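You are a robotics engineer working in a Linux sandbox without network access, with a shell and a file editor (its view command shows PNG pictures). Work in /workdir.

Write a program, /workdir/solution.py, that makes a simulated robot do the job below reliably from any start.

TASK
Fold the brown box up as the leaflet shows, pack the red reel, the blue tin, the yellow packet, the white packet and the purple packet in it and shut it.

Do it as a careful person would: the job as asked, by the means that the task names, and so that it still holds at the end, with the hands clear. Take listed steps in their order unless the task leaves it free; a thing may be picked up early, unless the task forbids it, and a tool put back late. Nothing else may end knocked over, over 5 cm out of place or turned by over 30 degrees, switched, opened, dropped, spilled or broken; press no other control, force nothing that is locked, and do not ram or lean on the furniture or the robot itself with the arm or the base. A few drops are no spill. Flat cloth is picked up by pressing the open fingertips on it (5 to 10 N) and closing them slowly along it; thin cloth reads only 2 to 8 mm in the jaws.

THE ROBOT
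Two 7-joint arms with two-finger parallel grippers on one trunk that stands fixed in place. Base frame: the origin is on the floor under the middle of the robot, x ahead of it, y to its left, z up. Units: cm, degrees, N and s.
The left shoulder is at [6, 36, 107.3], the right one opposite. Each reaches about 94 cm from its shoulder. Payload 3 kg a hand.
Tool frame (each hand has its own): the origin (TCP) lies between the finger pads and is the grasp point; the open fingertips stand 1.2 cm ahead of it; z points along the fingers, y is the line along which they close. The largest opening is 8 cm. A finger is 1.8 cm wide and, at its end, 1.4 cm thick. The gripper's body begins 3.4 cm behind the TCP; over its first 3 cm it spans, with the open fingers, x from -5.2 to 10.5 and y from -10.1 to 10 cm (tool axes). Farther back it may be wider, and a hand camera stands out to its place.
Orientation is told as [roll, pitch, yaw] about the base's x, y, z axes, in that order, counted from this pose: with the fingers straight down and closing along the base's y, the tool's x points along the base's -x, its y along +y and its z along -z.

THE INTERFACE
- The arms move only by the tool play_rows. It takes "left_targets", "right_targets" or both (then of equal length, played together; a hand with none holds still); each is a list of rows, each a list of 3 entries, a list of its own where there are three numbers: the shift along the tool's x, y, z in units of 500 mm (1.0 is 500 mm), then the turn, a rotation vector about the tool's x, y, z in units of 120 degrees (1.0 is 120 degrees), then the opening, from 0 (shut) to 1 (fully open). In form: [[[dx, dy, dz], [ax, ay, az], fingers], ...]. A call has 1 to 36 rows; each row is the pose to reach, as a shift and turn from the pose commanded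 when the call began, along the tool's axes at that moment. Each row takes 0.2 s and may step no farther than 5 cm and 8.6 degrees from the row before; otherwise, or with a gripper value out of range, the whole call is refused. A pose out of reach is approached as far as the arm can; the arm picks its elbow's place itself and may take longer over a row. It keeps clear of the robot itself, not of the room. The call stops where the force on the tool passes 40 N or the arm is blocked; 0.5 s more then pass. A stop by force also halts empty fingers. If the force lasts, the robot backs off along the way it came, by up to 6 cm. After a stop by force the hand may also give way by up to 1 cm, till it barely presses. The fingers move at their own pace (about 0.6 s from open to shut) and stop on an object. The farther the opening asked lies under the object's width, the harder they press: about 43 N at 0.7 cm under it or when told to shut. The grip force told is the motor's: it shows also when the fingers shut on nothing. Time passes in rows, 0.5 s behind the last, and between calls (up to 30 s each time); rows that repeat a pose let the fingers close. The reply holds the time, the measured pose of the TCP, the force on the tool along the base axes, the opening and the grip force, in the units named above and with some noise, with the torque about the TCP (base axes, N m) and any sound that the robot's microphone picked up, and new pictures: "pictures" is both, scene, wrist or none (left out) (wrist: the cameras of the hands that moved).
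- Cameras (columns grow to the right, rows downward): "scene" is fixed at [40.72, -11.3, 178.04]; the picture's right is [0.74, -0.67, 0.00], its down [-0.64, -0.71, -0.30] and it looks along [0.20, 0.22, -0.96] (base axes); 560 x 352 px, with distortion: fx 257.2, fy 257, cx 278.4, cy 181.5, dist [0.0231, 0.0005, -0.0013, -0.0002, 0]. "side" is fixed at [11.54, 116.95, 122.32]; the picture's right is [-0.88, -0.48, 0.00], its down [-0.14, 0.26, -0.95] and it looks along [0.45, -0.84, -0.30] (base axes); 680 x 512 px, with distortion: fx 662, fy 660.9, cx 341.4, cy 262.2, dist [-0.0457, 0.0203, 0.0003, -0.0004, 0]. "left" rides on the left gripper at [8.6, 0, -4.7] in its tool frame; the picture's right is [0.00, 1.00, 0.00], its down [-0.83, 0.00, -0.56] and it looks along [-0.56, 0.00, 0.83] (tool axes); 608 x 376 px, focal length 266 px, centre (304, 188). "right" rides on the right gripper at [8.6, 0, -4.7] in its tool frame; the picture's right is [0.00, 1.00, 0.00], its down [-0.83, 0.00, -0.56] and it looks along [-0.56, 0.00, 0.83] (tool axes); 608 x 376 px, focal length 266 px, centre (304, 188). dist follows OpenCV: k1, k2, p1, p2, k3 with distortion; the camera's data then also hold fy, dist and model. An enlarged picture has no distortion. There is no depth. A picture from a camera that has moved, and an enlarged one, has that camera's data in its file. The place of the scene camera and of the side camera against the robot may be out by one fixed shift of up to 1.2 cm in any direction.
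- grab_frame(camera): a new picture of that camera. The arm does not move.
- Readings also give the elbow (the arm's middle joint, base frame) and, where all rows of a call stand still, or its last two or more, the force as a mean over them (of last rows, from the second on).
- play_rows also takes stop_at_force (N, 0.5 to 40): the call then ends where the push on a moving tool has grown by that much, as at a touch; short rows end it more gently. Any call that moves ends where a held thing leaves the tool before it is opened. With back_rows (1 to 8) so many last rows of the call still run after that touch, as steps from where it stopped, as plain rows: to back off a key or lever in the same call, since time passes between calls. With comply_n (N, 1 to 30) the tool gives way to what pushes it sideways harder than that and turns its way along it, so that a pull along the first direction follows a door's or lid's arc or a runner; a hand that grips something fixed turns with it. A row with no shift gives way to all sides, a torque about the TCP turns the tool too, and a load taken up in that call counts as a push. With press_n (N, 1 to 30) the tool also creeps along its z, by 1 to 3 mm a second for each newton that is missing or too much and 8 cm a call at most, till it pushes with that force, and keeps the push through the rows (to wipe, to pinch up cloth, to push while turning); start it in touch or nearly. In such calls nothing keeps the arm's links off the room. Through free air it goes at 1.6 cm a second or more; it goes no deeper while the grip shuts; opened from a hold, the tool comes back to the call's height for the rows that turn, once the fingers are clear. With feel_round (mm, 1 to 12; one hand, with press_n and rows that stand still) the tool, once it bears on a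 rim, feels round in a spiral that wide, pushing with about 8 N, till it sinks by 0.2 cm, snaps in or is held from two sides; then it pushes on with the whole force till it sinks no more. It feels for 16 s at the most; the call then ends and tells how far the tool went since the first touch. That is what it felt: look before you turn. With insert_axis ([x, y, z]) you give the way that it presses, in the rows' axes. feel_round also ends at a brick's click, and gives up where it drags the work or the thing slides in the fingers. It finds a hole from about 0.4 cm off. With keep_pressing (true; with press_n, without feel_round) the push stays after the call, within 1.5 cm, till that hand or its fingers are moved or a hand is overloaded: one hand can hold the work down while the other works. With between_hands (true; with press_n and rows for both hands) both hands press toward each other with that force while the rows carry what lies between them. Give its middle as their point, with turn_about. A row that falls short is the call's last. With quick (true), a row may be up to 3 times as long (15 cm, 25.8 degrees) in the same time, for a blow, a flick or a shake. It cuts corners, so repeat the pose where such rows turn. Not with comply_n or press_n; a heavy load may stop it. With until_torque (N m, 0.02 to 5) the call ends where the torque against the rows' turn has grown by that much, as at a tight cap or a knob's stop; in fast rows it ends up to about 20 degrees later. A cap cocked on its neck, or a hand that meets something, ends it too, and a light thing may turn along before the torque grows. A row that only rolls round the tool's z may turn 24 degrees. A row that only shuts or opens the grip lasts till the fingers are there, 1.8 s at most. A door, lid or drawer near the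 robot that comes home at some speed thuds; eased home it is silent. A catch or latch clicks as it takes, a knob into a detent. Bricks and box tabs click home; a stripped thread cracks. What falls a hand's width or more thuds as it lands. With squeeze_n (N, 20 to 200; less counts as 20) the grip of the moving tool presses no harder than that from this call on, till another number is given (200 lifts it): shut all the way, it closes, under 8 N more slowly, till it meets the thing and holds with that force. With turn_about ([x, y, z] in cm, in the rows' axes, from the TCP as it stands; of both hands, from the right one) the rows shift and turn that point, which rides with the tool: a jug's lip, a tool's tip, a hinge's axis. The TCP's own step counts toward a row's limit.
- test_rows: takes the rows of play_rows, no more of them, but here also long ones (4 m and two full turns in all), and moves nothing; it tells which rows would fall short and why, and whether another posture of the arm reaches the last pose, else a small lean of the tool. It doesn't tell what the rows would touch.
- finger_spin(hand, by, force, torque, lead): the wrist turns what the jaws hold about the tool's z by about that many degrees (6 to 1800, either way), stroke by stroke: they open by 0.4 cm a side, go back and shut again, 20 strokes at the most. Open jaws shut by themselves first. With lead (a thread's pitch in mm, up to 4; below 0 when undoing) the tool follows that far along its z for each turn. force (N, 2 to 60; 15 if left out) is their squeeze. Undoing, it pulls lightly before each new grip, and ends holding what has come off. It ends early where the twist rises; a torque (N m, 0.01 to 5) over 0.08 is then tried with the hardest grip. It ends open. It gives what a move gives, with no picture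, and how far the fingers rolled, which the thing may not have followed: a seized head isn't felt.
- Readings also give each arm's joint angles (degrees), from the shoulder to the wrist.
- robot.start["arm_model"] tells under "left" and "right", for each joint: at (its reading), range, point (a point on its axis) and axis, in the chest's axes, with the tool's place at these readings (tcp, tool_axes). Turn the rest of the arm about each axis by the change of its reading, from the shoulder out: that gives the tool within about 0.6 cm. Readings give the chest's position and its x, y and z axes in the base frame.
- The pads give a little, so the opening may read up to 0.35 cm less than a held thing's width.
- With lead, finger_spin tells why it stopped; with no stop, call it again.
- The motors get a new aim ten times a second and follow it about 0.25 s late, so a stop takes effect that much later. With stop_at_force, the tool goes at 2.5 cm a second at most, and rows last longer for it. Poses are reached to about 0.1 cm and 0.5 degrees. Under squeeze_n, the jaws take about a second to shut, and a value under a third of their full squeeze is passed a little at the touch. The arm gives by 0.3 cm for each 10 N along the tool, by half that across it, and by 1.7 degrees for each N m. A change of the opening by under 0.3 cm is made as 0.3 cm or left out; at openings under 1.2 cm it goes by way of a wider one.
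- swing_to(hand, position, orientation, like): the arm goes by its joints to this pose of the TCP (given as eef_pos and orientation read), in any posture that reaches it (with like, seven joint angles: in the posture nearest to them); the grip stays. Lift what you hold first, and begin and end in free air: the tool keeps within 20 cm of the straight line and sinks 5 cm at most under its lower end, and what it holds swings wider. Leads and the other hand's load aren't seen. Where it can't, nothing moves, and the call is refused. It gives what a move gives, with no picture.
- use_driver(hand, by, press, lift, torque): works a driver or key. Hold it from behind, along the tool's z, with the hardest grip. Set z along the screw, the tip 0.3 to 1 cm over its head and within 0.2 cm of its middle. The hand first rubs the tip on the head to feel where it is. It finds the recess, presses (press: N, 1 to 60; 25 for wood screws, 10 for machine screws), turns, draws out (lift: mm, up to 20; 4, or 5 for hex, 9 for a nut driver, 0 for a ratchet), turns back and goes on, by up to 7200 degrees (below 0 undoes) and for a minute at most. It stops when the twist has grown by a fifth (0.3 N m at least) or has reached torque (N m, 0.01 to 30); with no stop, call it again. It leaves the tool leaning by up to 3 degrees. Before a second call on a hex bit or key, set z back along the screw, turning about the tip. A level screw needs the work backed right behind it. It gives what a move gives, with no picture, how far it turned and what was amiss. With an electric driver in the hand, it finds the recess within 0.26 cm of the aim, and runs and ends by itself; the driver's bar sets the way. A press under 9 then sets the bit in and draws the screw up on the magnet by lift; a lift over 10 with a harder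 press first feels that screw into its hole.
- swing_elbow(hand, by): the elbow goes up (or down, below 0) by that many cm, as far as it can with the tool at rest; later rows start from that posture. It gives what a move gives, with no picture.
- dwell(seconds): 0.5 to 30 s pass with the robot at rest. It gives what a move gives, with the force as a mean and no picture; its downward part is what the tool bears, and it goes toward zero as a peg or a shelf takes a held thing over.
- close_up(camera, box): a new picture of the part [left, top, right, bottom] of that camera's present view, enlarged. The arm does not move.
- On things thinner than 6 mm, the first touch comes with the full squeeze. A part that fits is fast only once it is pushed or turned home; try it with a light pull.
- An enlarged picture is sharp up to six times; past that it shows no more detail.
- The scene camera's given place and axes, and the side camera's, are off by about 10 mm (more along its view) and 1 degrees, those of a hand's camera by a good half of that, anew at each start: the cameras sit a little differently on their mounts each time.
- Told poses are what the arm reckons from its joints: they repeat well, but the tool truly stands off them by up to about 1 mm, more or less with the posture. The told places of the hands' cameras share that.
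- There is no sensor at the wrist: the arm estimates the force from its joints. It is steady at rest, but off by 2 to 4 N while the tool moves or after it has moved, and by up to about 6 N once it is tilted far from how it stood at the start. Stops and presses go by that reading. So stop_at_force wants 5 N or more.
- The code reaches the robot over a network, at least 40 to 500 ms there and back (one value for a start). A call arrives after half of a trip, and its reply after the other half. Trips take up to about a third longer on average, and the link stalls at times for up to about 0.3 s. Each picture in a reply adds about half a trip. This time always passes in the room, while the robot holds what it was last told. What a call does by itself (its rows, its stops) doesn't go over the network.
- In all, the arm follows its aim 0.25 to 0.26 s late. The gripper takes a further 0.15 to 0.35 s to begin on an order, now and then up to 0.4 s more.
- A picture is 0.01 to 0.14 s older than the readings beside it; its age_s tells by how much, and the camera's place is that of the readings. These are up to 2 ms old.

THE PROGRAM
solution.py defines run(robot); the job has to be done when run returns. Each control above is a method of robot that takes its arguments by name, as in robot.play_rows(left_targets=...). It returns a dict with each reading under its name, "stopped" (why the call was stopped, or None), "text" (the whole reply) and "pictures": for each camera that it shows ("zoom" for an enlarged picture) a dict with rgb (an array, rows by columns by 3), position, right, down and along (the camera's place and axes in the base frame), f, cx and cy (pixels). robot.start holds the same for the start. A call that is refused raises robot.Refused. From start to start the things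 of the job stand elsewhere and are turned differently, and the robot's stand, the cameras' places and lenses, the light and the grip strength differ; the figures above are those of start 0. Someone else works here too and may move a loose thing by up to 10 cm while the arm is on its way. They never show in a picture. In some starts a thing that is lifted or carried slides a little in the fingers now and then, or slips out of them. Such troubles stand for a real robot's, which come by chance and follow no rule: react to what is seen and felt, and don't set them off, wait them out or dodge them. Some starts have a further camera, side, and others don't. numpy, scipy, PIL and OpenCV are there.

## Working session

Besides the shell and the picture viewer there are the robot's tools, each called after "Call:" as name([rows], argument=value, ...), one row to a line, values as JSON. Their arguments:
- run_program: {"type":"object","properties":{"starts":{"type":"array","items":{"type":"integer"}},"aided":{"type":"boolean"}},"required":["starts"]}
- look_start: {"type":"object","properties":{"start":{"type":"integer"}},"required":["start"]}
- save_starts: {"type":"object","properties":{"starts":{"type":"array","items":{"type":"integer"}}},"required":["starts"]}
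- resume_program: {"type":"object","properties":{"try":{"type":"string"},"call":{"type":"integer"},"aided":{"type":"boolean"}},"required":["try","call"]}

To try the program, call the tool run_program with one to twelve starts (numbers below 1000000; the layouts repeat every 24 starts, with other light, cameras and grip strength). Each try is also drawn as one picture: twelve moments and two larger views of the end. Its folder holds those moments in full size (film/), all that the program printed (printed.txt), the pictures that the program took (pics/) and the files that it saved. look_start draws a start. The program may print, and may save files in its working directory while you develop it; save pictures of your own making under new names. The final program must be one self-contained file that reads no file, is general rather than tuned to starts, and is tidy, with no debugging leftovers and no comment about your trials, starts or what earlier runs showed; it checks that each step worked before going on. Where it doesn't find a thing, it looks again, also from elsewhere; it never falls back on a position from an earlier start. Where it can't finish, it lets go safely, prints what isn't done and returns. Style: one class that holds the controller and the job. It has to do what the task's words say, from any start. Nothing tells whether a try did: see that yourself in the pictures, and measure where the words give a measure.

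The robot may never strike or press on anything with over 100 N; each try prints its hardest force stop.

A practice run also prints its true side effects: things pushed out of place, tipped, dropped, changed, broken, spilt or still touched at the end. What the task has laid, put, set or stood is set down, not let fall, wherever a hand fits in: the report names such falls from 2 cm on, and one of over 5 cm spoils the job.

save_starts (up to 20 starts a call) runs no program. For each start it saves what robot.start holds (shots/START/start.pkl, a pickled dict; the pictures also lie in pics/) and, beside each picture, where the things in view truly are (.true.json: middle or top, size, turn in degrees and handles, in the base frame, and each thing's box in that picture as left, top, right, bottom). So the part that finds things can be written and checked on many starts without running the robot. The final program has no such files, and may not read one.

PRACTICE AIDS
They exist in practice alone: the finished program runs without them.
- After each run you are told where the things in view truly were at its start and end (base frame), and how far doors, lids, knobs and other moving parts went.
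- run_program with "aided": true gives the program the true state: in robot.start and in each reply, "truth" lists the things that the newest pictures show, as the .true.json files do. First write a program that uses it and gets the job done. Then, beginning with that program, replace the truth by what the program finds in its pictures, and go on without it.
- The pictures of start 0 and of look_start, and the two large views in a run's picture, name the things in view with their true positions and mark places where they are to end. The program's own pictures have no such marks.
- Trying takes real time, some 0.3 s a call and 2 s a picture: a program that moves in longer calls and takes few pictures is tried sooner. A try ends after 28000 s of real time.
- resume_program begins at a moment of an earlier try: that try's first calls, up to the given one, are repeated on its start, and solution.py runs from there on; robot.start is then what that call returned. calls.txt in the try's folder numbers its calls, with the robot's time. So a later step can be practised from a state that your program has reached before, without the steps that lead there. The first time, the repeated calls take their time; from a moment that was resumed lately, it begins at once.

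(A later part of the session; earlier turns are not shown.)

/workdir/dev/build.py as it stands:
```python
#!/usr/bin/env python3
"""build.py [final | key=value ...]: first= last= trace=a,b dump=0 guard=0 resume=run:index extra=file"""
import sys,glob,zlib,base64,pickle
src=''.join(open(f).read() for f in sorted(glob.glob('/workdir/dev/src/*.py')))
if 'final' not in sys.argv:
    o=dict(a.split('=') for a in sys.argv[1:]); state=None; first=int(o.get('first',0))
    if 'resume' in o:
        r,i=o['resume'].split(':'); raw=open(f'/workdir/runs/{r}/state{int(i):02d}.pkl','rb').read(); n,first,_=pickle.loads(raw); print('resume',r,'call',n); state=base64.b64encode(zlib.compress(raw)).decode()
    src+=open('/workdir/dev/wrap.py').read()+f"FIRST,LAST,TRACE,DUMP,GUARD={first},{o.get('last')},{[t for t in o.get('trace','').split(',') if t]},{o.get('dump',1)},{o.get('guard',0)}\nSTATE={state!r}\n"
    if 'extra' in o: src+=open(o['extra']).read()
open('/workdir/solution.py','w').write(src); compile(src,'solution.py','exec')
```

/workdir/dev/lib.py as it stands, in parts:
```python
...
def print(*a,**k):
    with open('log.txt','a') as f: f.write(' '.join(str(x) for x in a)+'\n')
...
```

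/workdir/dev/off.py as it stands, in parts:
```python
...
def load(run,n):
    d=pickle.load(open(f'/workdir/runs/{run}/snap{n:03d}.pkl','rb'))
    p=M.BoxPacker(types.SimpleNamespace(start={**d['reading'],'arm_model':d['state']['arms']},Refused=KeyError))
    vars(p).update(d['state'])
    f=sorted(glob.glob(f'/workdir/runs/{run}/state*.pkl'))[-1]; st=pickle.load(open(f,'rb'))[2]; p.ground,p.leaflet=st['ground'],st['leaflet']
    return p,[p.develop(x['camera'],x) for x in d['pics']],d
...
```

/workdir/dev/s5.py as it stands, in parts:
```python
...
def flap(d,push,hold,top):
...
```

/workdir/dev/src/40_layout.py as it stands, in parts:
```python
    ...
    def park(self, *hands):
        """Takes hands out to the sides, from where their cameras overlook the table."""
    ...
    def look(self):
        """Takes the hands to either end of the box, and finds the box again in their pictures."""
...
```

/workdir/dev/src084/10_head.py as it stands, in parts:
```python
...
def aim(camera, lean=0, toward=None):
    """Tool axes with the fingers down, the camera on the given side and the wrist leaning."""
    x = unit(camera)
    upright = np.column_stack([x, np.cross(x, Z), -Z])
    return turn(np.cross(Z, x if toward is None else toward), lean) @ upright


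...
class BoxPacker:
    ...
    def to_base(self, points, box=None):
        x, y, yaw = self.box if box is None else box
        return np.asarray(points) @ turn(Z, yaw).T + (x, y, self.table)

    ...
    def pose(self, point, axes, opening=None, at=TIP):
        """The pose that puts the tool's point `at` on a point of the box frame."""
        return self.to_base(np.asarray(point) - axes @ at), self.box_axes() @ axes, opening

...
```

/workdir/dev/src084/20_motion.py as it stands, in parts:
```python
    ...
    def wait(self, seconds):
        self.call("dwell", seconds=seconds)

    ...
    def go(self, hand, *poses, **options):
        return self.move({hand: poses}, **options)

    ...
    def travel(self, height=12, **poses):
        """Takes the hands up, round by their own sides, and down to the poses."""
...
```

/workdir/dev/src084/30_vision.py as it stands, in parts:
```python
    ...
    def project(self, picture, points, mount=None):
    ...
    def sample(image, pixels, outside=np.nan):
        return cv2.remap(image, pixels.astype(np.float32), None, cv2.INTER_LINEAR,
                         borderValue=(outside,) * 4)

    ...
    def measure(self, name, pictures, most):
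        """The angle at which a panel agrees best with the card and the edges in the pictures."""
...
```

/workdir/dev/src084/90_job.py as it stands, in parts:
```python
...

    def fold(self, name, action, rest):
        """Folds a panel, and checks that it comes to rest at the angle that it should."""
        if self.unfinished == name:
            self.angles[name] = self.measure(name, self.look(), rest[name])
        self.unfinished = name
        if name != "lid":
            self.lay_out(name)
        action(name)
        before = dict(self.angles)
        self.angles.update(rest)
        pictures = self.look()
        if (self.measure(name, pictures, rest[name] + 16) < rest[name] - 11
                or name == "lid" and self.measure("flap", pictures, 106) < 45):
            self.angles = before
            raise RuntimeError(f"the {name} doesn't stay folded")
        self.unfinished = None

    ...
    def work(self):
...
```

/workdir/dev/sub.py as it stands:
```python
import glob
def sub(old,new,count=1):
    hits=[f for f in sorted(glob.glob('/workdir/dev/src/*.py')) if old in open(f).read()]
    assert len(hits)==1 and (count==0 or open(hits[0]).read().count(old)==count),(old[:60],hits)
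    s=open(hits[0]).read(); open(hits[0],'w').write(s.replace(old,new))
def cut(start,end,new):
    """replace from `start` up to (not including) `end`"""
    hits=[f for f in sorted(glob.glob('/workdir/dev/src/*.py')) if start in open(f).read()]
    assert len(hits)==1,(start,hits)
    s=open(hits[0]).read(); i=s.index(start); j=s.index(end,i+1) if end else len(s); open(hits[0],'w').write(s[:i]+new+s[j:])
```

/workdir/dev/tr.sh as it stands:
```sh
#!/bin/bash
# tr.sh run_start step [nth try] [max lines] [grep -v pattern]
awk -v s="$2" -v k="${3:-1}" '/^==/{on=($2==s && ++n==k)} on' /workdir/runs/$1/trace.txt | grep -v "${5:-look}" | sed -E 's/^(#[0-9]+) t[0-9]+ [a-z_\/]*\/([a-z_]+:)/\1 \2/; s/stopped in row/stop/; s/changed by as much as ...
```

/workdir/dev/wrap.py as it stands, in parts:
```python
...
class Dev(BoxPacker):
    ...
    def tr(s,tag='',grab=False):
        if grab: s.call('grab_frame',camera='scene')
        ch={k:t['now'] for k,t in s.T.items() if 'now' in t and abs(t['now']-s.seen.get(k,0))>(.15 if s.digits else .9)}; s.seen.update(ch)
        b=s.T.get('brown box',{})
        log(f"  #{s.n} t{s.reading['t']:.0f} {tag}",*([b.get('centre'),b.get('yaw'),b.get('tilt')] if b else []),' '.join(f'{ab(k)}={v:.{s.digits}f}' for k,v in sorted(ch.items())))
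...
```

```bash
cd /workdir && python3 dev/build.py final
for s in 203 224 225 226 228 229; do echo "= $s"; grep "FAULTS\|DROP\|pressed\|passed its\|WITHDRAW" runs/089_start$s/log.txt | grep -v "dropped\|injected" | sed -E "s/'//g; s/stopped in row//; s/passed its limit at//" | cut -c1-115; sed -n '/^== 17/,/^== 19/p' runs/089_start$s/trace.txt | grep "BaWa\| B[0-9]" | grep -v "park\|look" | sed -E 's/ t[0-9]+ / /; s/ F.* e-?[0-9]+//' | cut -c1-110 | head -3; grep " shut:" runs/089_start$s/trace.txt | grep " R(" | head -2 | sed -E 's/ t[0-9]+ / /' | cut -c1-110; done; grep -h "^== 10" -A40 runs/089_start*/log.txt | grep -o "lLiWi=[0-9]*" | tr '\n' ' '
```

```text
= 203
  FAULTS ! purple packet press 0 abort 4
   #187 ! roll_front/latch_front:  8 (left hand):  43 N 
  #380 WITHDRAW the thing slipped out of the fingers [bring, put2, put, go2, go, move]
  DROP ! purple packet at [-18.03  11.92] -> [-18.   11.9   1. ] 180.0 0
#511 shut:1268 R(0.0,12.6,8.5) F-0,-1,-0 w6.1 e57 B50.3,2.1,74.1,180,0 BaWa=69 Li=3
#512 shut:1270 R(-0.1,5.3,8.2) F-2,1,0 w6.1 e23 B50.2,2.3,74.1,-180,0 BaWa=91 Li=54
= 224
  FAULTS ! white packet press 0 abort 4
   #279 ! fold_wing/crease:  16 (left hand):  40 N 
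  #282 WITHDRAW a hand was stopped [fold, fold_wing, crease, go2, go, move]
  DROP ! white packet at [-18.31  10.16] -> [-18.2  10.1   0.8] -89.0 0
#534 shut:1268 R(-0.0,12.6,8.5) F-0,4,5 w5.9 e56 BaWa=69 Li=3
#535 shut:1270 R(-0.1,5.2,8.2) F1,3,5 w5.9 e23 B50.2,2.0,74.1,-180,0 BaWa=90 Li=52
= 225
  FAULTS ! purple packet press 0 abort 0
   #209 ! roll_front/latch_front:  9 (left hand):  43 N 
  #393 WITHDRAW the thing slipped out of the fingers [bring, put2, put, go2, go, move]
  DROP ! purple packet at [-18.26   6.63] -> [-18.1   6.5   0.8] 0.0 0
#516 shut:1268 R(-0.0,12.7,8.5) F-1,1,2 w6.0 e54 BaWa=70 Li=3
#517 shut:1270 R(-0.1,5.3,8.1) F0,5,1 w6.0 e23 B55.3,1.9,74.1,-180,0 BaWa=91 Li=54
= 226
  FAULTS ! purple packet press 0 abort 7
   #89 ! fold_side/crease:  7 (right hand):  40 N 
  #92 WITHDRAW a hand was stopped [fold, fold_side, crease, go2, go, move]
   #175 ! fold_ear:  5 (left hand):  40 N 
  #178 WITHDRAW a hand was stopped [f, fold, fold_ear, go2, go, move]
  #417 WITHDRAW the thing slipped out of the fingers [bring, put2, put, go2, go, move]
  DROP ! purple packet at [-16.95  17.32] -> [-16.9  17.3   0.9] -180.0 0
#570 shut:1268 R(0.0,12.6,8.4) F-2,3,-1 w6.0 e57 BaWa=69 Li=3
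#571 shut:1270 R(0.1,5.3,8.0) F1,5,-1 w6.0 e24 B50.2,1.9,74.1,-180,0 BaWa=91 Li=55
= 228
  FAULTS ! purple packet press 7 abort 0
  DROP ! purple packet at [-16.67  26.31] -> [-16.6  26.2   0.8] -1.0 0
  #473 t1165 pressed ! [50.3, 1.8, 74.1] -180.0 0 
#392 bring/put/grip:1407 R(1.2,-1.7,1.1) B50.2,1.9,74.1,-180,0 
#479 shut:1268 R(0.0,12.6,8.5) F1,0,1 w6.0 e56 B50.2,1.7,74.1,-179,0 BaWa=69 Li=4
#480 shut:1270 R(0.0,5.3,8.2) F2,4,-0 w6.0 e24 B50.2,1.8,74.1,-179,0 BaWa=91 Li=52 LiFl=74
= 229
  FAULTS ! purple packet press 0 abort 7
   #213 ! roll_front/latch_front:  9 (left hand):  46 N 
  #440 WITHDRAW the thing slipped out of the fingers [pack, bring, put2, go, move]
#422 bring/put/grip:1407 R(1.2,-1.7,1.1) B50.2,2.0,74.1,180,0 
#482 shut:1268 R(-0.1,12.6,8.5) F-1,1,-4 w6.0 e57 B50.2,1.9,74.1,180,0 BaWa=69 Li=3
#483 shut:1270 R(-0.1,5.2,8.2) F0,4,-1 w6.0 e23 B50.1,2.1,74.1,180,0 BaWa=91 Li=53
lLiWi=23 lLiWi=98 lLiWi=24 lLiWi=55 lLiWi=34 lLiWi=21 lLiWi=95 lLiWi=24 lLiWi=96 lLiWi=24 lLiWi=97 lLiWi=23 lLiWi=95 lLiWi=24 lLiWi=96 
```

```bash
cd /workdir && W=110 dev/tr.sh 089_start228 20 1 12 | tail -7; for s in 203 224 225 226 228; do sed -n '/^== 17/,/^== 19/p' runs/089_start$s/trace.txt | grep -c "/slide:"; done | tr '\n' ' '
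```

```text
#464 t1150 :1470 R(0.0,28.5,6.9) F1,0,1 w3.9 e40 Li=-3 LiFl=71
#465 t1154 wait:1470 L(-0.1,-8.3,2.6) F1,1,0 w1.0 e32 R(0.0,28.5,7.0) F1,-1,1 w3.9 e40 
#466 t1158 :1470 R(0.1,26.6,22.0) F1,1,-2 w3.9 e43 B50.3,1.8,74.1,-180,0 
#467 t1160 grip:1470 L(-0.1,-8.3,2.6) F1,1,1 w3.0 e32 WaTo=88
#468 t1161 lift:1470 L(-0.1,-8.3,10.7) F1,0,-1 w3.0 e31 
#474 t1169 travel:326 L(-0.1,-11.3,11.0) F1,-1,0 w5.0 e65 R(0.0,32.7,11.1) F1,1,0 w6.0 e72 
#475 swing:387 L(0.0,-11.2,11.0) F1,0,1 w5.0 e31 
4 4 5 4 4 
```

```bash
cd /workdir && cat > dev/x_lid2.py <<'E'

def MAIN(d):
    shut=d.shut; done=[]; steps=d.steps; low=.3 if d.T['brown box']['centre'][1]>0 else .9
    def shut2(n):
        if not done:
            done.append(1); Q=lambda z:d.pose((0,13,z),aim(X),0); d.park('left'); d.travel(right=Q(12)); d.go('right',Q(low),step=.3); d.wait(5); d.go('right',Q(22),step=1); d.look(); d.tr('pressed !',True)
        return shut(n)
    d.shut=shut2; d.work()
E
python3 dev/build.py dump=0 extra=dev/x_lid2.py
```

```text
(no output)
```

Call:
run_program(starts=[203,230,231], aided=true)

```text
start 203: the program ran to its end; ended at 1283 s after 517 calls; force stops 0; side effects: none; picture: runs/090_start203/film.png
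truly, at the start (base frame, cm): brown box middle [64.5, 11.7, 74.1], turned 176.0 degrees; red reel middle [70.8, 39.1, 74.9], turned 61.0 degrees; brown box inside top [64.5, 11.5, 74.3], turned 176.0 degrees; blue tin middle [50.8, 50.3, 74.9], turned -101.0 degrees; yellow packet middle [84.8, 42.5, 74.9], turned 101.0 degrees; white packet middle [73.2, -29.2, 74.8], turned -129.0 degrees; purple packet middle [55.2, -41.6, 74.9], turned 6.0 degrees; brown box right lid wing middle [51.4, -10.0, 74.1], turned to 0.0 degrees (shut 90.0, open 0.0); brown box lid middle [63.2, -10.4, 74.1], turned to 0.0 degrees (shut 90.0, open 0.0); brown box lid flap middle [62.5, -20.7, 74.1], turned to 0.0 degrees (shut 90.0, open 0.0); brown box right back ear middle [51.1, 1.3, 74.1], turned to 0.0 degrees (shut 90.0, open 0.0); brown box back wall middle [63.8, 0.4, 74.1], turned to -0.0 degrees (shut 90.0, open 0.0); brown box inner wall middle [65.6, 28.9, 74.1], turned to -0.0 degrees (shut 90.0, open 0.0); brown box wall top middle [65.4, 26.0, 74.1], turned to -0.0 degrees (shut 90.0, open 0.0); brown box front wall middle [65.2, 23.0, 74.1], turned to -0.0 degrees (shut 90.0, open 0.0); brown box right front ear middle [52.5, 23.7, 74.1], turned to -0.0 degrees (shut 90.0, open 0.0)
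truly, at the end (base frame, cm): brown box middle [57.5, 2.1, 74.1], turned -180.0 degrees; red reel middle [61.8, -2.4, 75.2], turned -36.0 degrees; brown box inside top [57.5, 2.0, 74.3], turned -180.0 degrees; blue tin middle [53.1, -2.5, 75.2], turned -143.0 degrees; yellow packet middle [51.8, 4.7, 75.2], turned 90.0 degrees; white packet middle [56.2, 3.9, 75.1], turned 90.0 degrees; purple packet middle [62.8, 4.8, 75.2], turned 90.0 degrees; brown box lid flap middle [57.6, -28.2, 78.4], turned to 79.5 degrees (shut 90.0, open 0.0); brown box wall top middle [57.4, 10.5, 79.5], turned to 88.4 degrees (shut 90.0, open 0.0); brown box front wall middle [57.4, 10.8, 76.8], turned to 89.5 degrees (shut 90.0, open 0.0); brown box inner wall middle [57.4, 10.1, 76.9], turned to 90.8 degrees (shut 90.0, open 0.0); brown box left front ear middle [64.6, 10.5, 76.8], turned to 89.6 degrees (shut 90.0, open 0.0); brown box left lid wing middle [67.0, -20.0, 77.6], turned to 98.1 degrees (shut 90.0, open 0.0); brown box lid middle [57.5, -19.9, 75.5], turned to -1.5 degrees (shut 90.0, open 0.0); brown box right front ear middle [50.2, 10.4, 76.8], turned to 89.6 degrees (shut 90.0, open 0.0); brown box right lid wing middle [48.0, -20.1, 77.6], turned to 95.2 degrees (shut 90.0, open 0.0)
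truly, parts that move: brown box right lid wing turns from 90 (shut) to 0 (open) degrees: 0 at the start, 0 to 162 on the way, 95.2 at the end; brown box lid turns from 90 (shut) to 0 (open) degrees: 0 at the start, -2.1 to 14.8 on the way, -1.5 at the end; brown box lid flap turns from 90 (shut) to 0 (open) degrees: 0 at the start, 0 to 136.7 on the way, 79.5 at the end; brown box right back ear turns from 90 (shut) to 0 (open) degrees: 0 at the start, -25.8 to 163.1 on the way, 94.7 at the end; brown box back wall turns from 90 (shut) to 0 (open) degrees: -0 at the start, -0 to 39.1 on the way, 6.6 at the end; brown box inner wall turns from 90 (shut) to 0 (open) degrees: -0 at the start, -0 to 109.4 on the way, 90.8 at the end; brown box wall top turns from 90 (shut) to 0 (open) degrees: -0 at the start, -0 to 98.4 on the way, 88.4 at the end; brown box front wall turns from 90 (shut) to 0 (open) degrees: -0 at the start, -0.7 to 90.9 on the way, 89.5 at the end
The box is folded, packed and shut.

start 230: the program ran to its end; ended at 1405 s after 509 calls; force stops 1, the hardest at 40 N; side effects: none; picture: runs/090_start230/film.png
truly, at the start (base frame, cm): brown box middle [69.7, -9.3, 74.1], turned 173.0 degrees; red reel middle [65.3, 31.1, 74.9], turned 42.0 degrees; brown box inside top [69.7, -9.5, 74.3], turned 173.0 degrees; blue tin middle [82.3, 15.8, 74.9], turned -44.0 degrees; yellow packet middle [60.5, 15.8, 74.9], turned -123.0 degrees; white packet middle [86.6, -49.7, 74.8], turned 76.0 degrees; purple packet middle [66.8, -52.9, 74.9], turned -62.0 degrees; brown box inner wall middle [71.8, 7.8, 74.1], turned to -0.0 degrees (shut 90.0, open 0.0); brown box wall top middle [71.4, 4.9, 74.1], turned to -0.0 degrees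 (shut 90.0, open 0.0); brown box right front ear middle [58.4, 3.4, 74.1], turned to -0.0 degrees (shut 90.0, open 0.0); brown box front wall middle [71.1, 1.9, 74.1], turned to -0.0 degrees (shut 90.0, open 0.0); brown box right lid wing middle [55.3, -30.2, 74.1], turned to 0.0 degrees (shut 90.0, open 0.0); brown box lid flap middle [65.8, -41.6, 74.1], turned to 0.0 degrees (shut 90.0, open 0.0); brown box lid middle [67.0, -31.3, 74.1], turned to 0.0 degrees (shut 90.0, open 0.0); brown box right back ear middle [55.6, -19.0, 74.1], turned to 0.0 degrees (shut 90.0, open 0.0); brown box left front ear middle [83.8, 0.3, 74.1], turned to -0.0 degrees (shut 90.0, open 0.0)
truly, at the end (base frame, cm): brown box middle [62.6, 2.6, 74.1], turned 179.0 degrees; red reel middle [66.6, -2.0, 75.2], turned 0.0 degrees; brown box inside top [62.6, 2.4, 74.3], turned 179.0 degrees; blue tin middle [58.0, -2.0, 75.2], turned -57.0 degrees; yellow packet middle [56.9, 5.5, 75.2], turned -90.0 degrees; white packet middle [61.3, 4.5, 75.1], turned -90.0 degrees; purple packet middle [68.0, 5.6, 75.2], turned -90.0 degrees; brown box wall top middle [62.6, 10.9, 79.5], turned to 88.1 degrees (shut 90.0, open 0.0); brown box lid flap middle [62.6, 10.1, 77.3], turned to 87.6 degrees (shut 90.0, open 0.0); brown box front wall middle [62.6, 11.2, 76.8], turned to 89.5 degrees (shut 90.0, open 0.0); brown box inner wall middle [62.6, 10.5, 76.9], turned to 91.1 degrees (shut 90.0, open 0.0); brown box left front ear middle [69.8, 10.8, 76.8], turned to 89.6 degrees (shut 90.0, open 0.0); brown box right front ear middle [55.5, 11.0, 76.8], turned to 89.6 degrees (shut 90.0, open 0.0); brown box lid middle [62.5, 1.9, 79.5], turned to 92.1 degrees (shut 90.0, open 0.0); brown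 box left lid wing middle [72.1, 2.1, 77.4], turned to 94.7 degrees (shut 90.0, open 0.0); brown box left side middle [72.7, 2.5, 76.8], turned to 90.3 degrees (shut 90.0, open 0.0)
truly, parts that move: brown box inner wall turns from 90 (shut) to 0 (open) degrees: -0 at the start, -0 to 102.7 on the way, 91.1 at the end; brown box wall top turns from 90 (shut) to 0 (open) degrees: -0 at the start, -0 to 98.5 on the way, 88.1 at the end; brown box right front ear turns from 90 (shut) to 0 (open) degrees: -0 at the start, -25.6 to 146.6 on the way, 89.6 at the end; brown box front wall turns from 90 (shut) to 0 (open) degrees: -0 at the start, -0.6 to 90.7 on the way, 89.5 at the end; brown box right lid wing turns from 90 (shut) to 0 (open) degrees: 0 at the start, 0 to 161.6 on the way, 95.4 at the end; brown box lid flap turns from 90 (shut) to 0 (open) degrees: 0 at the start, 0 to 135.5 on the way, 87.6 at the end; brown box lid turns from 90 (shut) to 0 (open) degrees: 0 at the start, -2.1 to 92.1 on the way, 92.1 at the end; brown box right back ear turns from 90 (shut) to 0 (open) degrees: 0 at the start, -25.5 to 161.2 on the way, 90.1 at the end
The box is folded, packed and shut.

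start 231: the program ran to its end; ended at 1363 s after 537 calls; force stops 0; side effects: none; picture: runs/090_start231/film.png
truly, at the start (base frame, cm): brown box middle [65.9, -1.0, 74.1], turned 148.0 degrees; red reel middle [68.4, 27.3, 74.9], turned -121.0 degrees; brown box inside top [65.8, -1.1, 74.3], turned 148.0 degrees; blue tin middle [79.3, 25.2, 74.9], turned -71.0 degrees; yellow packet middle [78.8, 35.7, 74.9], turned 6.0 degrees; white packet middle [62.6, -49.9, 74.8], turned -152.0 degrees; purple packet middle [60.8, -41.3, 74.9], turned 161.0 degrees; brown box left lid wing middle [63.9, -26.3, 74.1], turned to 0.0 degrees (shut 90.0, open 0.0); brown box lid flap middle [48.6, -28.5, 74.1], turned to 0.0 degrees (shut 90.0, open 0.0); brown box lid middle [54.1, -19.7, 74.1], turned to 0.0 degrees (shut 90.0, open 0.0); brown box right front ear middle [61.1, 15.4, 74.1], turned to -0.0 degrees (shut 90.0, open 0.0); brown box left back ear middle [70.7, -17.3, 74.1], turned to 0.0 degrees (shut 90.0, open 0.0); brown box inner wall middle [75.1, 13.6, 74.1], turned to -0.0 degrees (shut 90.0, open 0.0); brown box wall top middle [73.5, 11.1, 74.1], turned to -0.0 degrees (shut 90.0, open 0.0); brown box front wall middle [71.9, 8.6, 74.1], turned to -0.0 degrees (shut 90.0, open 0.0); brown box back wall middle [59.9, -10.6, 74.1], turned to -0.0 degrees (shut 90.0, open 0.0)
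truly, at the end (base frame, cm): brown box middle [57.4, 2.6, 74.1], turned 179.0 degrees; red reel middle [61.5, -2.0, 75.2], turned 174.0 degrees; brown box inside top [57.4, 2.5, 74.3], turned 179.0 degrees; blue tin middle [52.9, -1.9, 75.2], turned -110.0 degrees; yellow packet middle [51.9, 5.6, 75.2], turned -90.0 degrees; white packet middle [56.3, 4.5, 75.1], turned -90.0 degrees; purple packet middle [62.8, 5.7, 75.2], turned -90.0 degrees; brown box wall top middle [57.5, 11.0, 79.5], turned to 87.4 degrees (shut 90.0, open 0.0); brown box lid flap middle [57.5, 10.2, 77.3], turned to 87.7 degrees (shut 90.0, open 0.0); brown box front wall middle [57.5, 11.3, 76.8], turned to 89.5 degrees (shut 90.0, open 0.0); brown box inner wall middle [57.5, 10.6, 76.9], turned to 91.8 degrees (shut 90.0, open 0.0); brown box left front ear middle [64.7, 10.9, 76.8], turned to 89.6 degrees (shut 90.0, open 0.0); brown box right front ear middle [50.4, 11.1, 76.7], turned to 89.6 degrees (shut 90.0, open 0.0); brown box lid middle [57.4, 1.9, 79.5], turned to 92.0 degrees (shut 90.0, open 0.0); brown box left lid wing middle [66.9, 2.2, 77.5], turned to 95.9 degrees (shut 90.0, open 0.0); brown box left side middle [67.6, 2.5, 76.8], turned to 90.5 degrees (shut 90.0, open 0.0)
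truly, parts that move: brown box left lid wing turns from 90 (shut) to 0 (open) degrees: 0 at the start, 0 to 162.7 on the way, 95.9 at the end; brown box lid flap turns from 90 (shut) to 0 (open) degrees: 0 at the start, 0 to 134.8 on the way, 87.7 at the end; brown box lid turns from 90 (shut) to 0 (open) degrees: 0 at the start, -2.1 to 92 on the way, 92 at the end; brown box right front ear turns from 90 (shut) to 0 (open) degrees: -0 at the start, -22.7 to 145.9 on the way, 89.6 at the end; brown box left back ear turns from 90 (shut) to 0 (open) degrees: 0 at the start, -26.5 to 162.3 on the way, 94.7 at the end; brown box inner wall turns from 90 (shut) to 0 (open) degrees: -0 at the start, -0 to 109.4 on the way, 91.8 at the end; brown box wall top turns from 90 (shut) to 0 (open) degrees: -0 at the start, -0 to 98.4 on the way, 87.4 at the end; brown box front wall turns from 90 (shut) to 0 (open) degrees: -0 at the start, -0.7 to 90.8 on the way, 89.5 at the end
The box is folded, packed and shut.
```

```bash
cd /workdir && python3 dev/build.py final; for s in 203 230 231; do echo "= $s"; sed -n '/^== 20/,/^== 21/p' runs/090_start$s/log.txt | grep "BaWa\|!\|WITHD" | cut -c1-140; grep " shut:" runs/090_start$s/trace.txt | grep " R(" | head -2 | sed -E 's/ t[0-9]+ / /' | cut -c1-110; done
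```

```text
= 203
  #476 t1183 look [ 50.19   2.13 179.87] n(195, 0) other0 [50.1, 2.1, 74.1] 180.0 0 BaWa=0
  #477 t1183 pressed ! [50.1, 2.1, 74.1] 180.0 0 
  #499 t1247 look [ 50.16   2.12 179.91] n(201, 0) other0 [50.1, 2.1, 74.1] -180.0 0 BaWa=8
#483 shut:1268 R(0.1,12.6,8.5) F-1,0,0 w6.0 e57 B50.1,2.2,74.1,-180,0 BaWa=8
#484 shut:1270 R(0.0,5.2,8.1) F-1,-0,-2 w6.0 e23 
= 230
  #468 t1294 look [ 55.23   2.09 179.95] n(271, 0) other0 [55.3, 2.1, 74.1] 180.0 0 BaWa=6 Li=-2
  #469 t1294 pressed ! [55.3, 2.1, 74.1] 180.0 0 
  #491 t1362 look [ 55.31   2.79 179.52] n(467, 0) other0 [55.3, 2.7, 74.1] 180.0 0 BaWa=88 Li=91 LiFl=88 rBaEa=92
#475 shut:1268 R(0.1,12.6,8.5) F-1,-0,1 w6.1 e53 B55.3,2.1,74.1,-180,0 BaWa=68 Li=5
#476 shut:1270 R(0.1,5.2,8.2) F1,1,2 w6.1 e23 B55.3,2.2,74.1,180,0 BaWa=91 Li=52
= 231
  #496 t1256 look [ 50.15   2.1  180.04] n(240, 0) other0 [50.2, 2.0, 74.1] 180.0 0 BaWa=6 Li=-2
  #497 t1256 pressed ! [50.2, 2.0, 74.1] 180.0 0 
  #519 t1323 look [ 50.24   2.78 179.51] n(403, 0) other0 [50.3, 2.7, 74.1] 179.0 0 BaWa=88 Li=91 LiFl=88
#503 shut:1268 R(-0.0,12.6,8.5) F-0,2,-1 w6.0 e57 B50.3,1.9,74.1,-180,0 BaWa=69 Li=5
#504 shut:1270 R(-0.0,5.2,8.2) F0,3,1 w6.0 e23 B50.3,2.0,74.1,-180,0 BaWa=91 Li=54
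```

```bash
cd /workdir && python3 - <<'E'
import sys; sys.path.insert(0,'dev')
from sub import *
sub('''    def fold(self, name, action, rest):
''','''    def is_shut(self, pictures):
        """Whether no card is left where the open lid lay, and the flap points down."""
        behind = self.to_base([(x, y, 0) for x in range(-8, 3, 2) for y in range(16, 27, 2)])
        card = self.sample(pictures[-1]["card"], self.project(pictures[-1], behind))
        return np.nanmean(card) < 0.4 and self.measure("flap", pictures, 106) > 45

    def fold(self, name, action, rest):
''')
sub('''name == "lid" and self.measure("flap", pictures, 106) < 45):''','''name == "lid" and not self.is_shut(pictures)):''')
E
python3 dev/build.py final
sed -n '/    def snap(/,/^    def [a-r,t-z]/p' dev/src/30_vision.py | head -24; python3 - <<'E'
import pickle,glob
s=pickle.load(open(sorted(glob.glob('/workdir/runs/087_start201/snap*.pkl'))[-1],'rb')); print(s['step'],s['where'],len(glob.glob('/workdir/runs/087_start201/snap*.pkl')),list(s['state']))
E
cat $(ls runs/090_start203/pics/*right.json | tail -1) | tr -d ' \n' | cut -c1-300
```

```text
    def snap(self, *cameras):
        return [self.develop(camera, self.call("grab_frame", camera=camera)["pictures"][camera])
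                for camera in cameras]

    def project(self, picture, points, mount=None):
push the box onto the table look/look/snap 51 ['arms', 'mounts', 'tints', 'table', 'edge', 'box', 'angles', 'items']
{"position":[59.53,-36.78,100.48],"right":[-1.0,0.0003,-0.0008],"down":[-0.0002,0.8279,0.561],"along":[0.0008,0.561,-0.8279],"f":266.2,"cx":304.0,"cy":188.0,"age_s":0.053}
```

```bash
cd /workdir && ls && ls dev dev/src && wc -l solution.py dev/src/* && cat dev/src/90_job.py
```

```text
dev
pics
runs
shots
solution.py
start0
dev:
build.py
dry.py
dump.py
e1.py
e10.py
e11.py
e12.py
e13.py
e14.py
e15.py
e16.py
e17.py
e18.py
e19.py
e2.py
e20.py
e21.py
e22.py
e3.py
e4.py
e5.py
e6.py
e7.py
e8.py
e9.py
ends.py
ends085.png
ends086.png
geo.py
good073.py
good075.py
good080.py
good082.py
good085.py
last.sh
lib.py
lib2.py
load.py
m0.png
m1.png
mont.py
off.py
ortho.py
outline.py
pins.py
pk.sh
preshut.py
rep.py
s1.py
s2.py
s3.py
s4.py
s5.py
s6.py
src
src080
src082
src084
sub.py
sum.py
t.png
t_cal.py
t_col.py
t_items.py
t_meas.py
tile.py
tr.sh
wrap.py
x_abort.py
x_fault.py
x_lid.py
x_lid2.py
x_margin.py
x_retry.py
xt.py

dev/src:
10_head.py
20_motion.py
30_vision.py
35_items.py
40_layout.py
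50_fold.py
60_pack.py
90_job.py
  1563 solution.py
   221 dev/src/10_head.py
   174 dev/src/20_motion.py
   226 dev/src/30_vision.py
    95 dev/src/35_items.py
   307 dev/src/40_layout.py
   259 dev/src/50_fold.py
   163 dev/src/60_pack.py
   118 dev/src/90_job.py
  3126 total

    # ---------------------------------------------------------------- the job

    def withdraw(self):
        """Sets down what is carried, lets go and takes both hands up."""
        for hand in HANDS:
            position, width = self.goal[hand][0], self.reading[f"{hand}_width"]
            with suppress(RuntimeError):
                if self.carrying == hand:
                    self.go(hand, (vec(*position[:2], self.table + 2), None, None), step=0.5,
                            stop_at_force=6)
            with suppress(RuntimeError):
                self.grip(hand, min(width + (1 if self.unfinished in ITEMS else 3), 8))
                self.lift(hand, step=1.5)
                self.take_stand(hand)
        self.carrying = None

    def is_shut(self, pictures):
        """Whether no card is left where the open lid lay, and the flap points down."""
        behind = self.to_base([(x, y, 0) for x in range(-8, 3, 2) for y in range(16, 27, 2)])
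        card = self.sample(pictures[-1]["card"], self.project(pictures[-1], behind))
        return np.nanmean(card) < 0.4 and self.measure("flap", pictures, 106) > 45

    def fold(self, name, action, rest):
        """Folds a panel, and checks that it comes to rest at the angle that it should."""
        if self.unfinished == name:
            self.angles[name] = self.measure(name, self.look(), rest[name])
        self.unfinished = name
        if name != "lid":
            self.lay_out(name)
        action(name)
        before = dict(self.angles)
        self.angles.update(rest)
        pictures = self.look()
        if (self.measure(name, pictures, rest[name] + 16) < rest[name] - 11
                or name == "lid" and not self.is_shut(pictures)):
            self.angles = before
            raise RuntimeError(f"the {name} doesn't stay folded")
        self.unfinished = None

    def clear_table(self):
        self.lay_out()
        for name in self.by_nearness():
            self.stow(name, self.work_area())
        self.look()

    def stand_up(self):
        self.look()
        self.lay_out()
        del self.angles["floor"]

    def push_on(self, _):
        """Pushes the box wholly onto the table, and presses its lid home once more."""
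        def beside(x):
            return self.pose((x, 0, 2.5), aim(X), 8, TOE)

        def on_lid(height):
            return self.pose((0, -6.7, height), aim(-Y, 20), 8, HEEL)

        if self.overhang(0) < 9:
            self.travel(left=beside(12))
            self.go("left", beside(3), step=0.5, hold=1)
            self.go("left", beside(5))
            self.lift("left")
            self.box[0] += 7.3
            self.look()
        self.travel(left=on_lid(9))
        self.go("left", on_lid(5.7), step=PRESSING, hold=2)
        self.wait(4)
        self.lift("left", step=0.5)

    def steps(self):
        tray = dict.fromkeys([n for n in PANELS if n.endswith(("side", "front ear"))]
                             + ["front", "rim", "inner"], 90)
        closed = dict.fromkeys(("back", "lid", "flap"), 90)
        folds = [(name, self.fold_side, {name: 88}) for name in ("far side", "near side")]
        folds += [(name, self.fold_ear, {name: 84 if "front" in name else 98})
                  for name in ("far front ear", "near front ear", "far back ear", "near back ear")]
        folds += [("front", self.roll_front, tray),
                  ("back", self.raise_back, {"back": 42, "lid": 0, "floor": 0})]
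        folds += [(name, self.fold_wing, {name: 97}) for name in ("far wing", "near wing")]
        folds += [("flap", self.fold_flap, {"flap": 79})]
        return ([("find the blank and the things", self.survey),
                 ("lay the blank out", self.clear_table)]
                + [(f"fold the {fold[0]}", partial(self.fold, *fold)) for fold in folds]
                + [("stand the box on its floor", self.stand_up)]
                + [(f"pack the {name}", partial(self.pack, name)) for name in SLOTS]
                + [("check the packing", self.check_packing)]
                + [(words, partial(self.fold, "lid", action, closed))
                   for words, action in (("shut the box", self.shut),
                                         ("push the box onto the table", self.push_on))])

    def attempt(self, step, times=6):
        """Does a step, and after a mishap lets go and does it again."""
        for left in reversed(range(times)):
            try:
                return step()
            except (RuntimeError, self.robot.Refused):
                self.withdraw()
                with suppress(RuntimeError, self.robot.Refused):
                    self.park(*HANDS)
                if not left:
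                    raise

    def work(self):
        steps = self.steps()
        for index, (_, step) in enumerate(steps):
            try:
                self.attempt(step)
            except (RuntimeError, self.robot.Refused) as trouble:
                undone = ", ".join(name for name, _ in steps[index:])
                print(f"Stopped, as {trouble}. Not done: {undone}.")
                return
        print("The box is folded, packed and shut.")


def run(robot):
    BoxPacker(robot).work()
```

```bash
cd /workdir && grep -n "def is_shut" -B3 -A60 dev/src/*.py | head -200; ls runs | tail -30; ls runs/087_start203 | head -60
```

```text
dev/src/90_job.py-15-                self.take_stand(hand)
dev/src/90_job.py-16-        self.carrying = None
dev/src/90_job.py-17-
dev/src/90_job.py:18:    def is_shut(self, pictures):
dev/src/90_job.py-19-        """Whether no card is left where the open lid lay, and the flap points down."""
dev/src/90_job.py-20-        behind = self.to_base([(x, y, 0) for x in range(-8, 3, 2) for y in range(16, 27, 2)])
dev/src/90_job.py-21-        card = self.sample(pictures[-1]["card"], self.project(pictures[-1], behind))
dev/src/90_job.py-22-        return np.nanmean(card) < 0.4 and self.measure("flap", pictures, 106) > 45
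dev/src/90_job.py-23-
dev/src/90_job.py-24-    def fold(self, name, action, rest):
dev/src/90_job.py-25-        """Folds a panel, and checks that it comes to rest at the angle that it should."""
dev/src/90_job.py-26-        if self.unfinished == name:
dev/src/90_job.py-27-            self.angles[name] = self.measure(name, self.look(), rest[name])
dev/src/90_job.py-28-        self.unfinished = name
dev/src/90_job.py-29-        if name != "lid":
dev/src/90_job.py-30-            self.lay_out(name)
dev/src/90_job.py-31-        action(name)
dev/src/90_job.py-32-        before = dict(self.angles)
dev/src/90_job.py-33-        self.angles.update(rest)
dev/src/90_job.py-34-        pictures = self.look()
dev/src/90_job.py-35-        if (self.measure(name, pictures, rest[name] + 16) < rest[name] - 11
dev/src/90_job.py-36-                or name == "lid" and not self.is_shut(pictures)):
dev/src/90_job.py-37-            self.angles = before
dev/src/90_job.py-38-            raise RuntimeError(f"the {name} doesn't stay folded")
dev/src/90_job.py-39-        self.unfinished = None
dev/src/90_job.py-40-
dev/src/90_job.py-41-    def clear_table(self):
dev/src/90_job.py-42-        self.lay_out()
dev/src/90_job.py-43-        for name in self.by_nearness():
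dev/src/90_job.py-44-            self.stow(name, self.work_area())
dev/src/90_job.py-45-        self.look()
dev/src/90_job.py-46-
dev/src/90_job.py-47-    def stand_up(self):
dev/src/90_job.py-48-        self.look()
dev/src/90_job.py-49-        self.lay_out()
dev/src/90_job.py-50-        del self.angles["floor"]
dev/src/90_job.py-51-
dev/src/90_job.py-52-    def push_on(self, _):
dev/src/90_job.py-53-        """Pushes the box wholly onto the table, and presses its lid home once more."""
dev/src/90_job.py-54-        def beside(x):
dev/src/90_job.py-55-            return self.pose((x, 0, 2.5), aim(X), 8, TOE)
dev/src/90_job.py-56-
dev/src/90_job.py-57-        def on_lid(height):
dev/src/90_job.py-58-            return self.pose((0, -6.7, height), aim(-Y, 20), 8, HEEL)
dev/src/90_job.py-59-
dev/src/90_job.py-60-        if self.overhang(0) < 9:
dev/src/90_job.py-61-            self.travel(left=beside(12))
dev/src/90_job.py-62-            self.go("left", beside(3), step=0.5, hold=1)
dev/src/90_job.py-63-            self.go("left", beside(5))
dev/src/90_job.py-64-            self.lift("left")
dev/src/90_job.py-65-            self.box[0] += 7.3
dev/src/90_job.py-66-            self.look()
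dev/src/90_job.py-67-        self.travel(left=on_lid(9))
dev/src/90_job.py-68-        self.go("left", on_lid(5.7), step=PRESSING, hold=2)
dev/src/90_job.py-69-        self.wait(4)
dev/src/90_job.py-70-        self.lift("left", step=0.5)
dev/src/90_job.py-71-
dev/src/90_job.py-72-    def steps(self):
dev/src/90_job.py-73-        tray = dict.fromkeys([n for n in PANELS if n.endswith(("side", "front ear"))]
dev/src/90_job.py-74-                             + ["front", "rim", "inner"], 90)
dev/src/90_job.py-75-        closed = dict.fromkeys(("back", "lid", "flap"), 90)
dev/src/90_job.py-76-        folds = [(name, self.fold_side, {name: 88}) for name in ("far side", "near side")]
dev/src/90_job.py-77-        folds += [(name, self.fold_ear, {name: 84 if "front" in name else 98})
dev/src/90_job.py-78-                  for name in ("far front ear", "near front ear", "far back ear", "near back ear")]
086_start212
086_start213
086_start214
086_start215
086_start216
086_start217
086_start218
086_start219
086_start220
086_start221
086_start222
086_start223
087_start201
087_start203
087_start205
087_start213
087_start216
087_start218
087_start220
087_start221
088_start218
089_start203
089_start224
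089_start225
089_start226
089_start228
089_start229
090_start203
090_start230
090_start231
calls.txt
film
film.png
log.txt
pics
printed.txt
snap001.pkl
snap002.pkl
snap003.pkl
snap004.pkl
snap005.pkl
snap006.pkl
snap007.pkl
snap008.pkl
snap009.pkl
snap010.pkl
snap011.pkl
snap012.pkl
snap013.pkl
snap014.pkl
snap015.pkl
snap016.pkl
snap017.pkl
snap018.pkl
snap019.pkl
snap020.pkl
snap021.pkl
snap022.pkl
snap023.pkl
snap024.pkl
snap025.pkl
snap026.pkl
snap027.pkl
snap028.pkl
snap029.pkl
snap030.pkl
snap031.pkl
snap032.pkl
snap033.pkl
snap034.pkl
snap035.pkl
snap036.pkl
snap037.pkl
snap038.pkl
snap039.pkl
snap040.pkl
snap041.pkl
snap042.pkl
snap043.pkl
snap044.pkl
snap045.pkl
snap046.pkl
snap047.pkl
snap048.pkl
snap049.pkl
snap050.pkl
snap051.pkl
snap052.pkl
snap053.pkl
snap054.pkl
```

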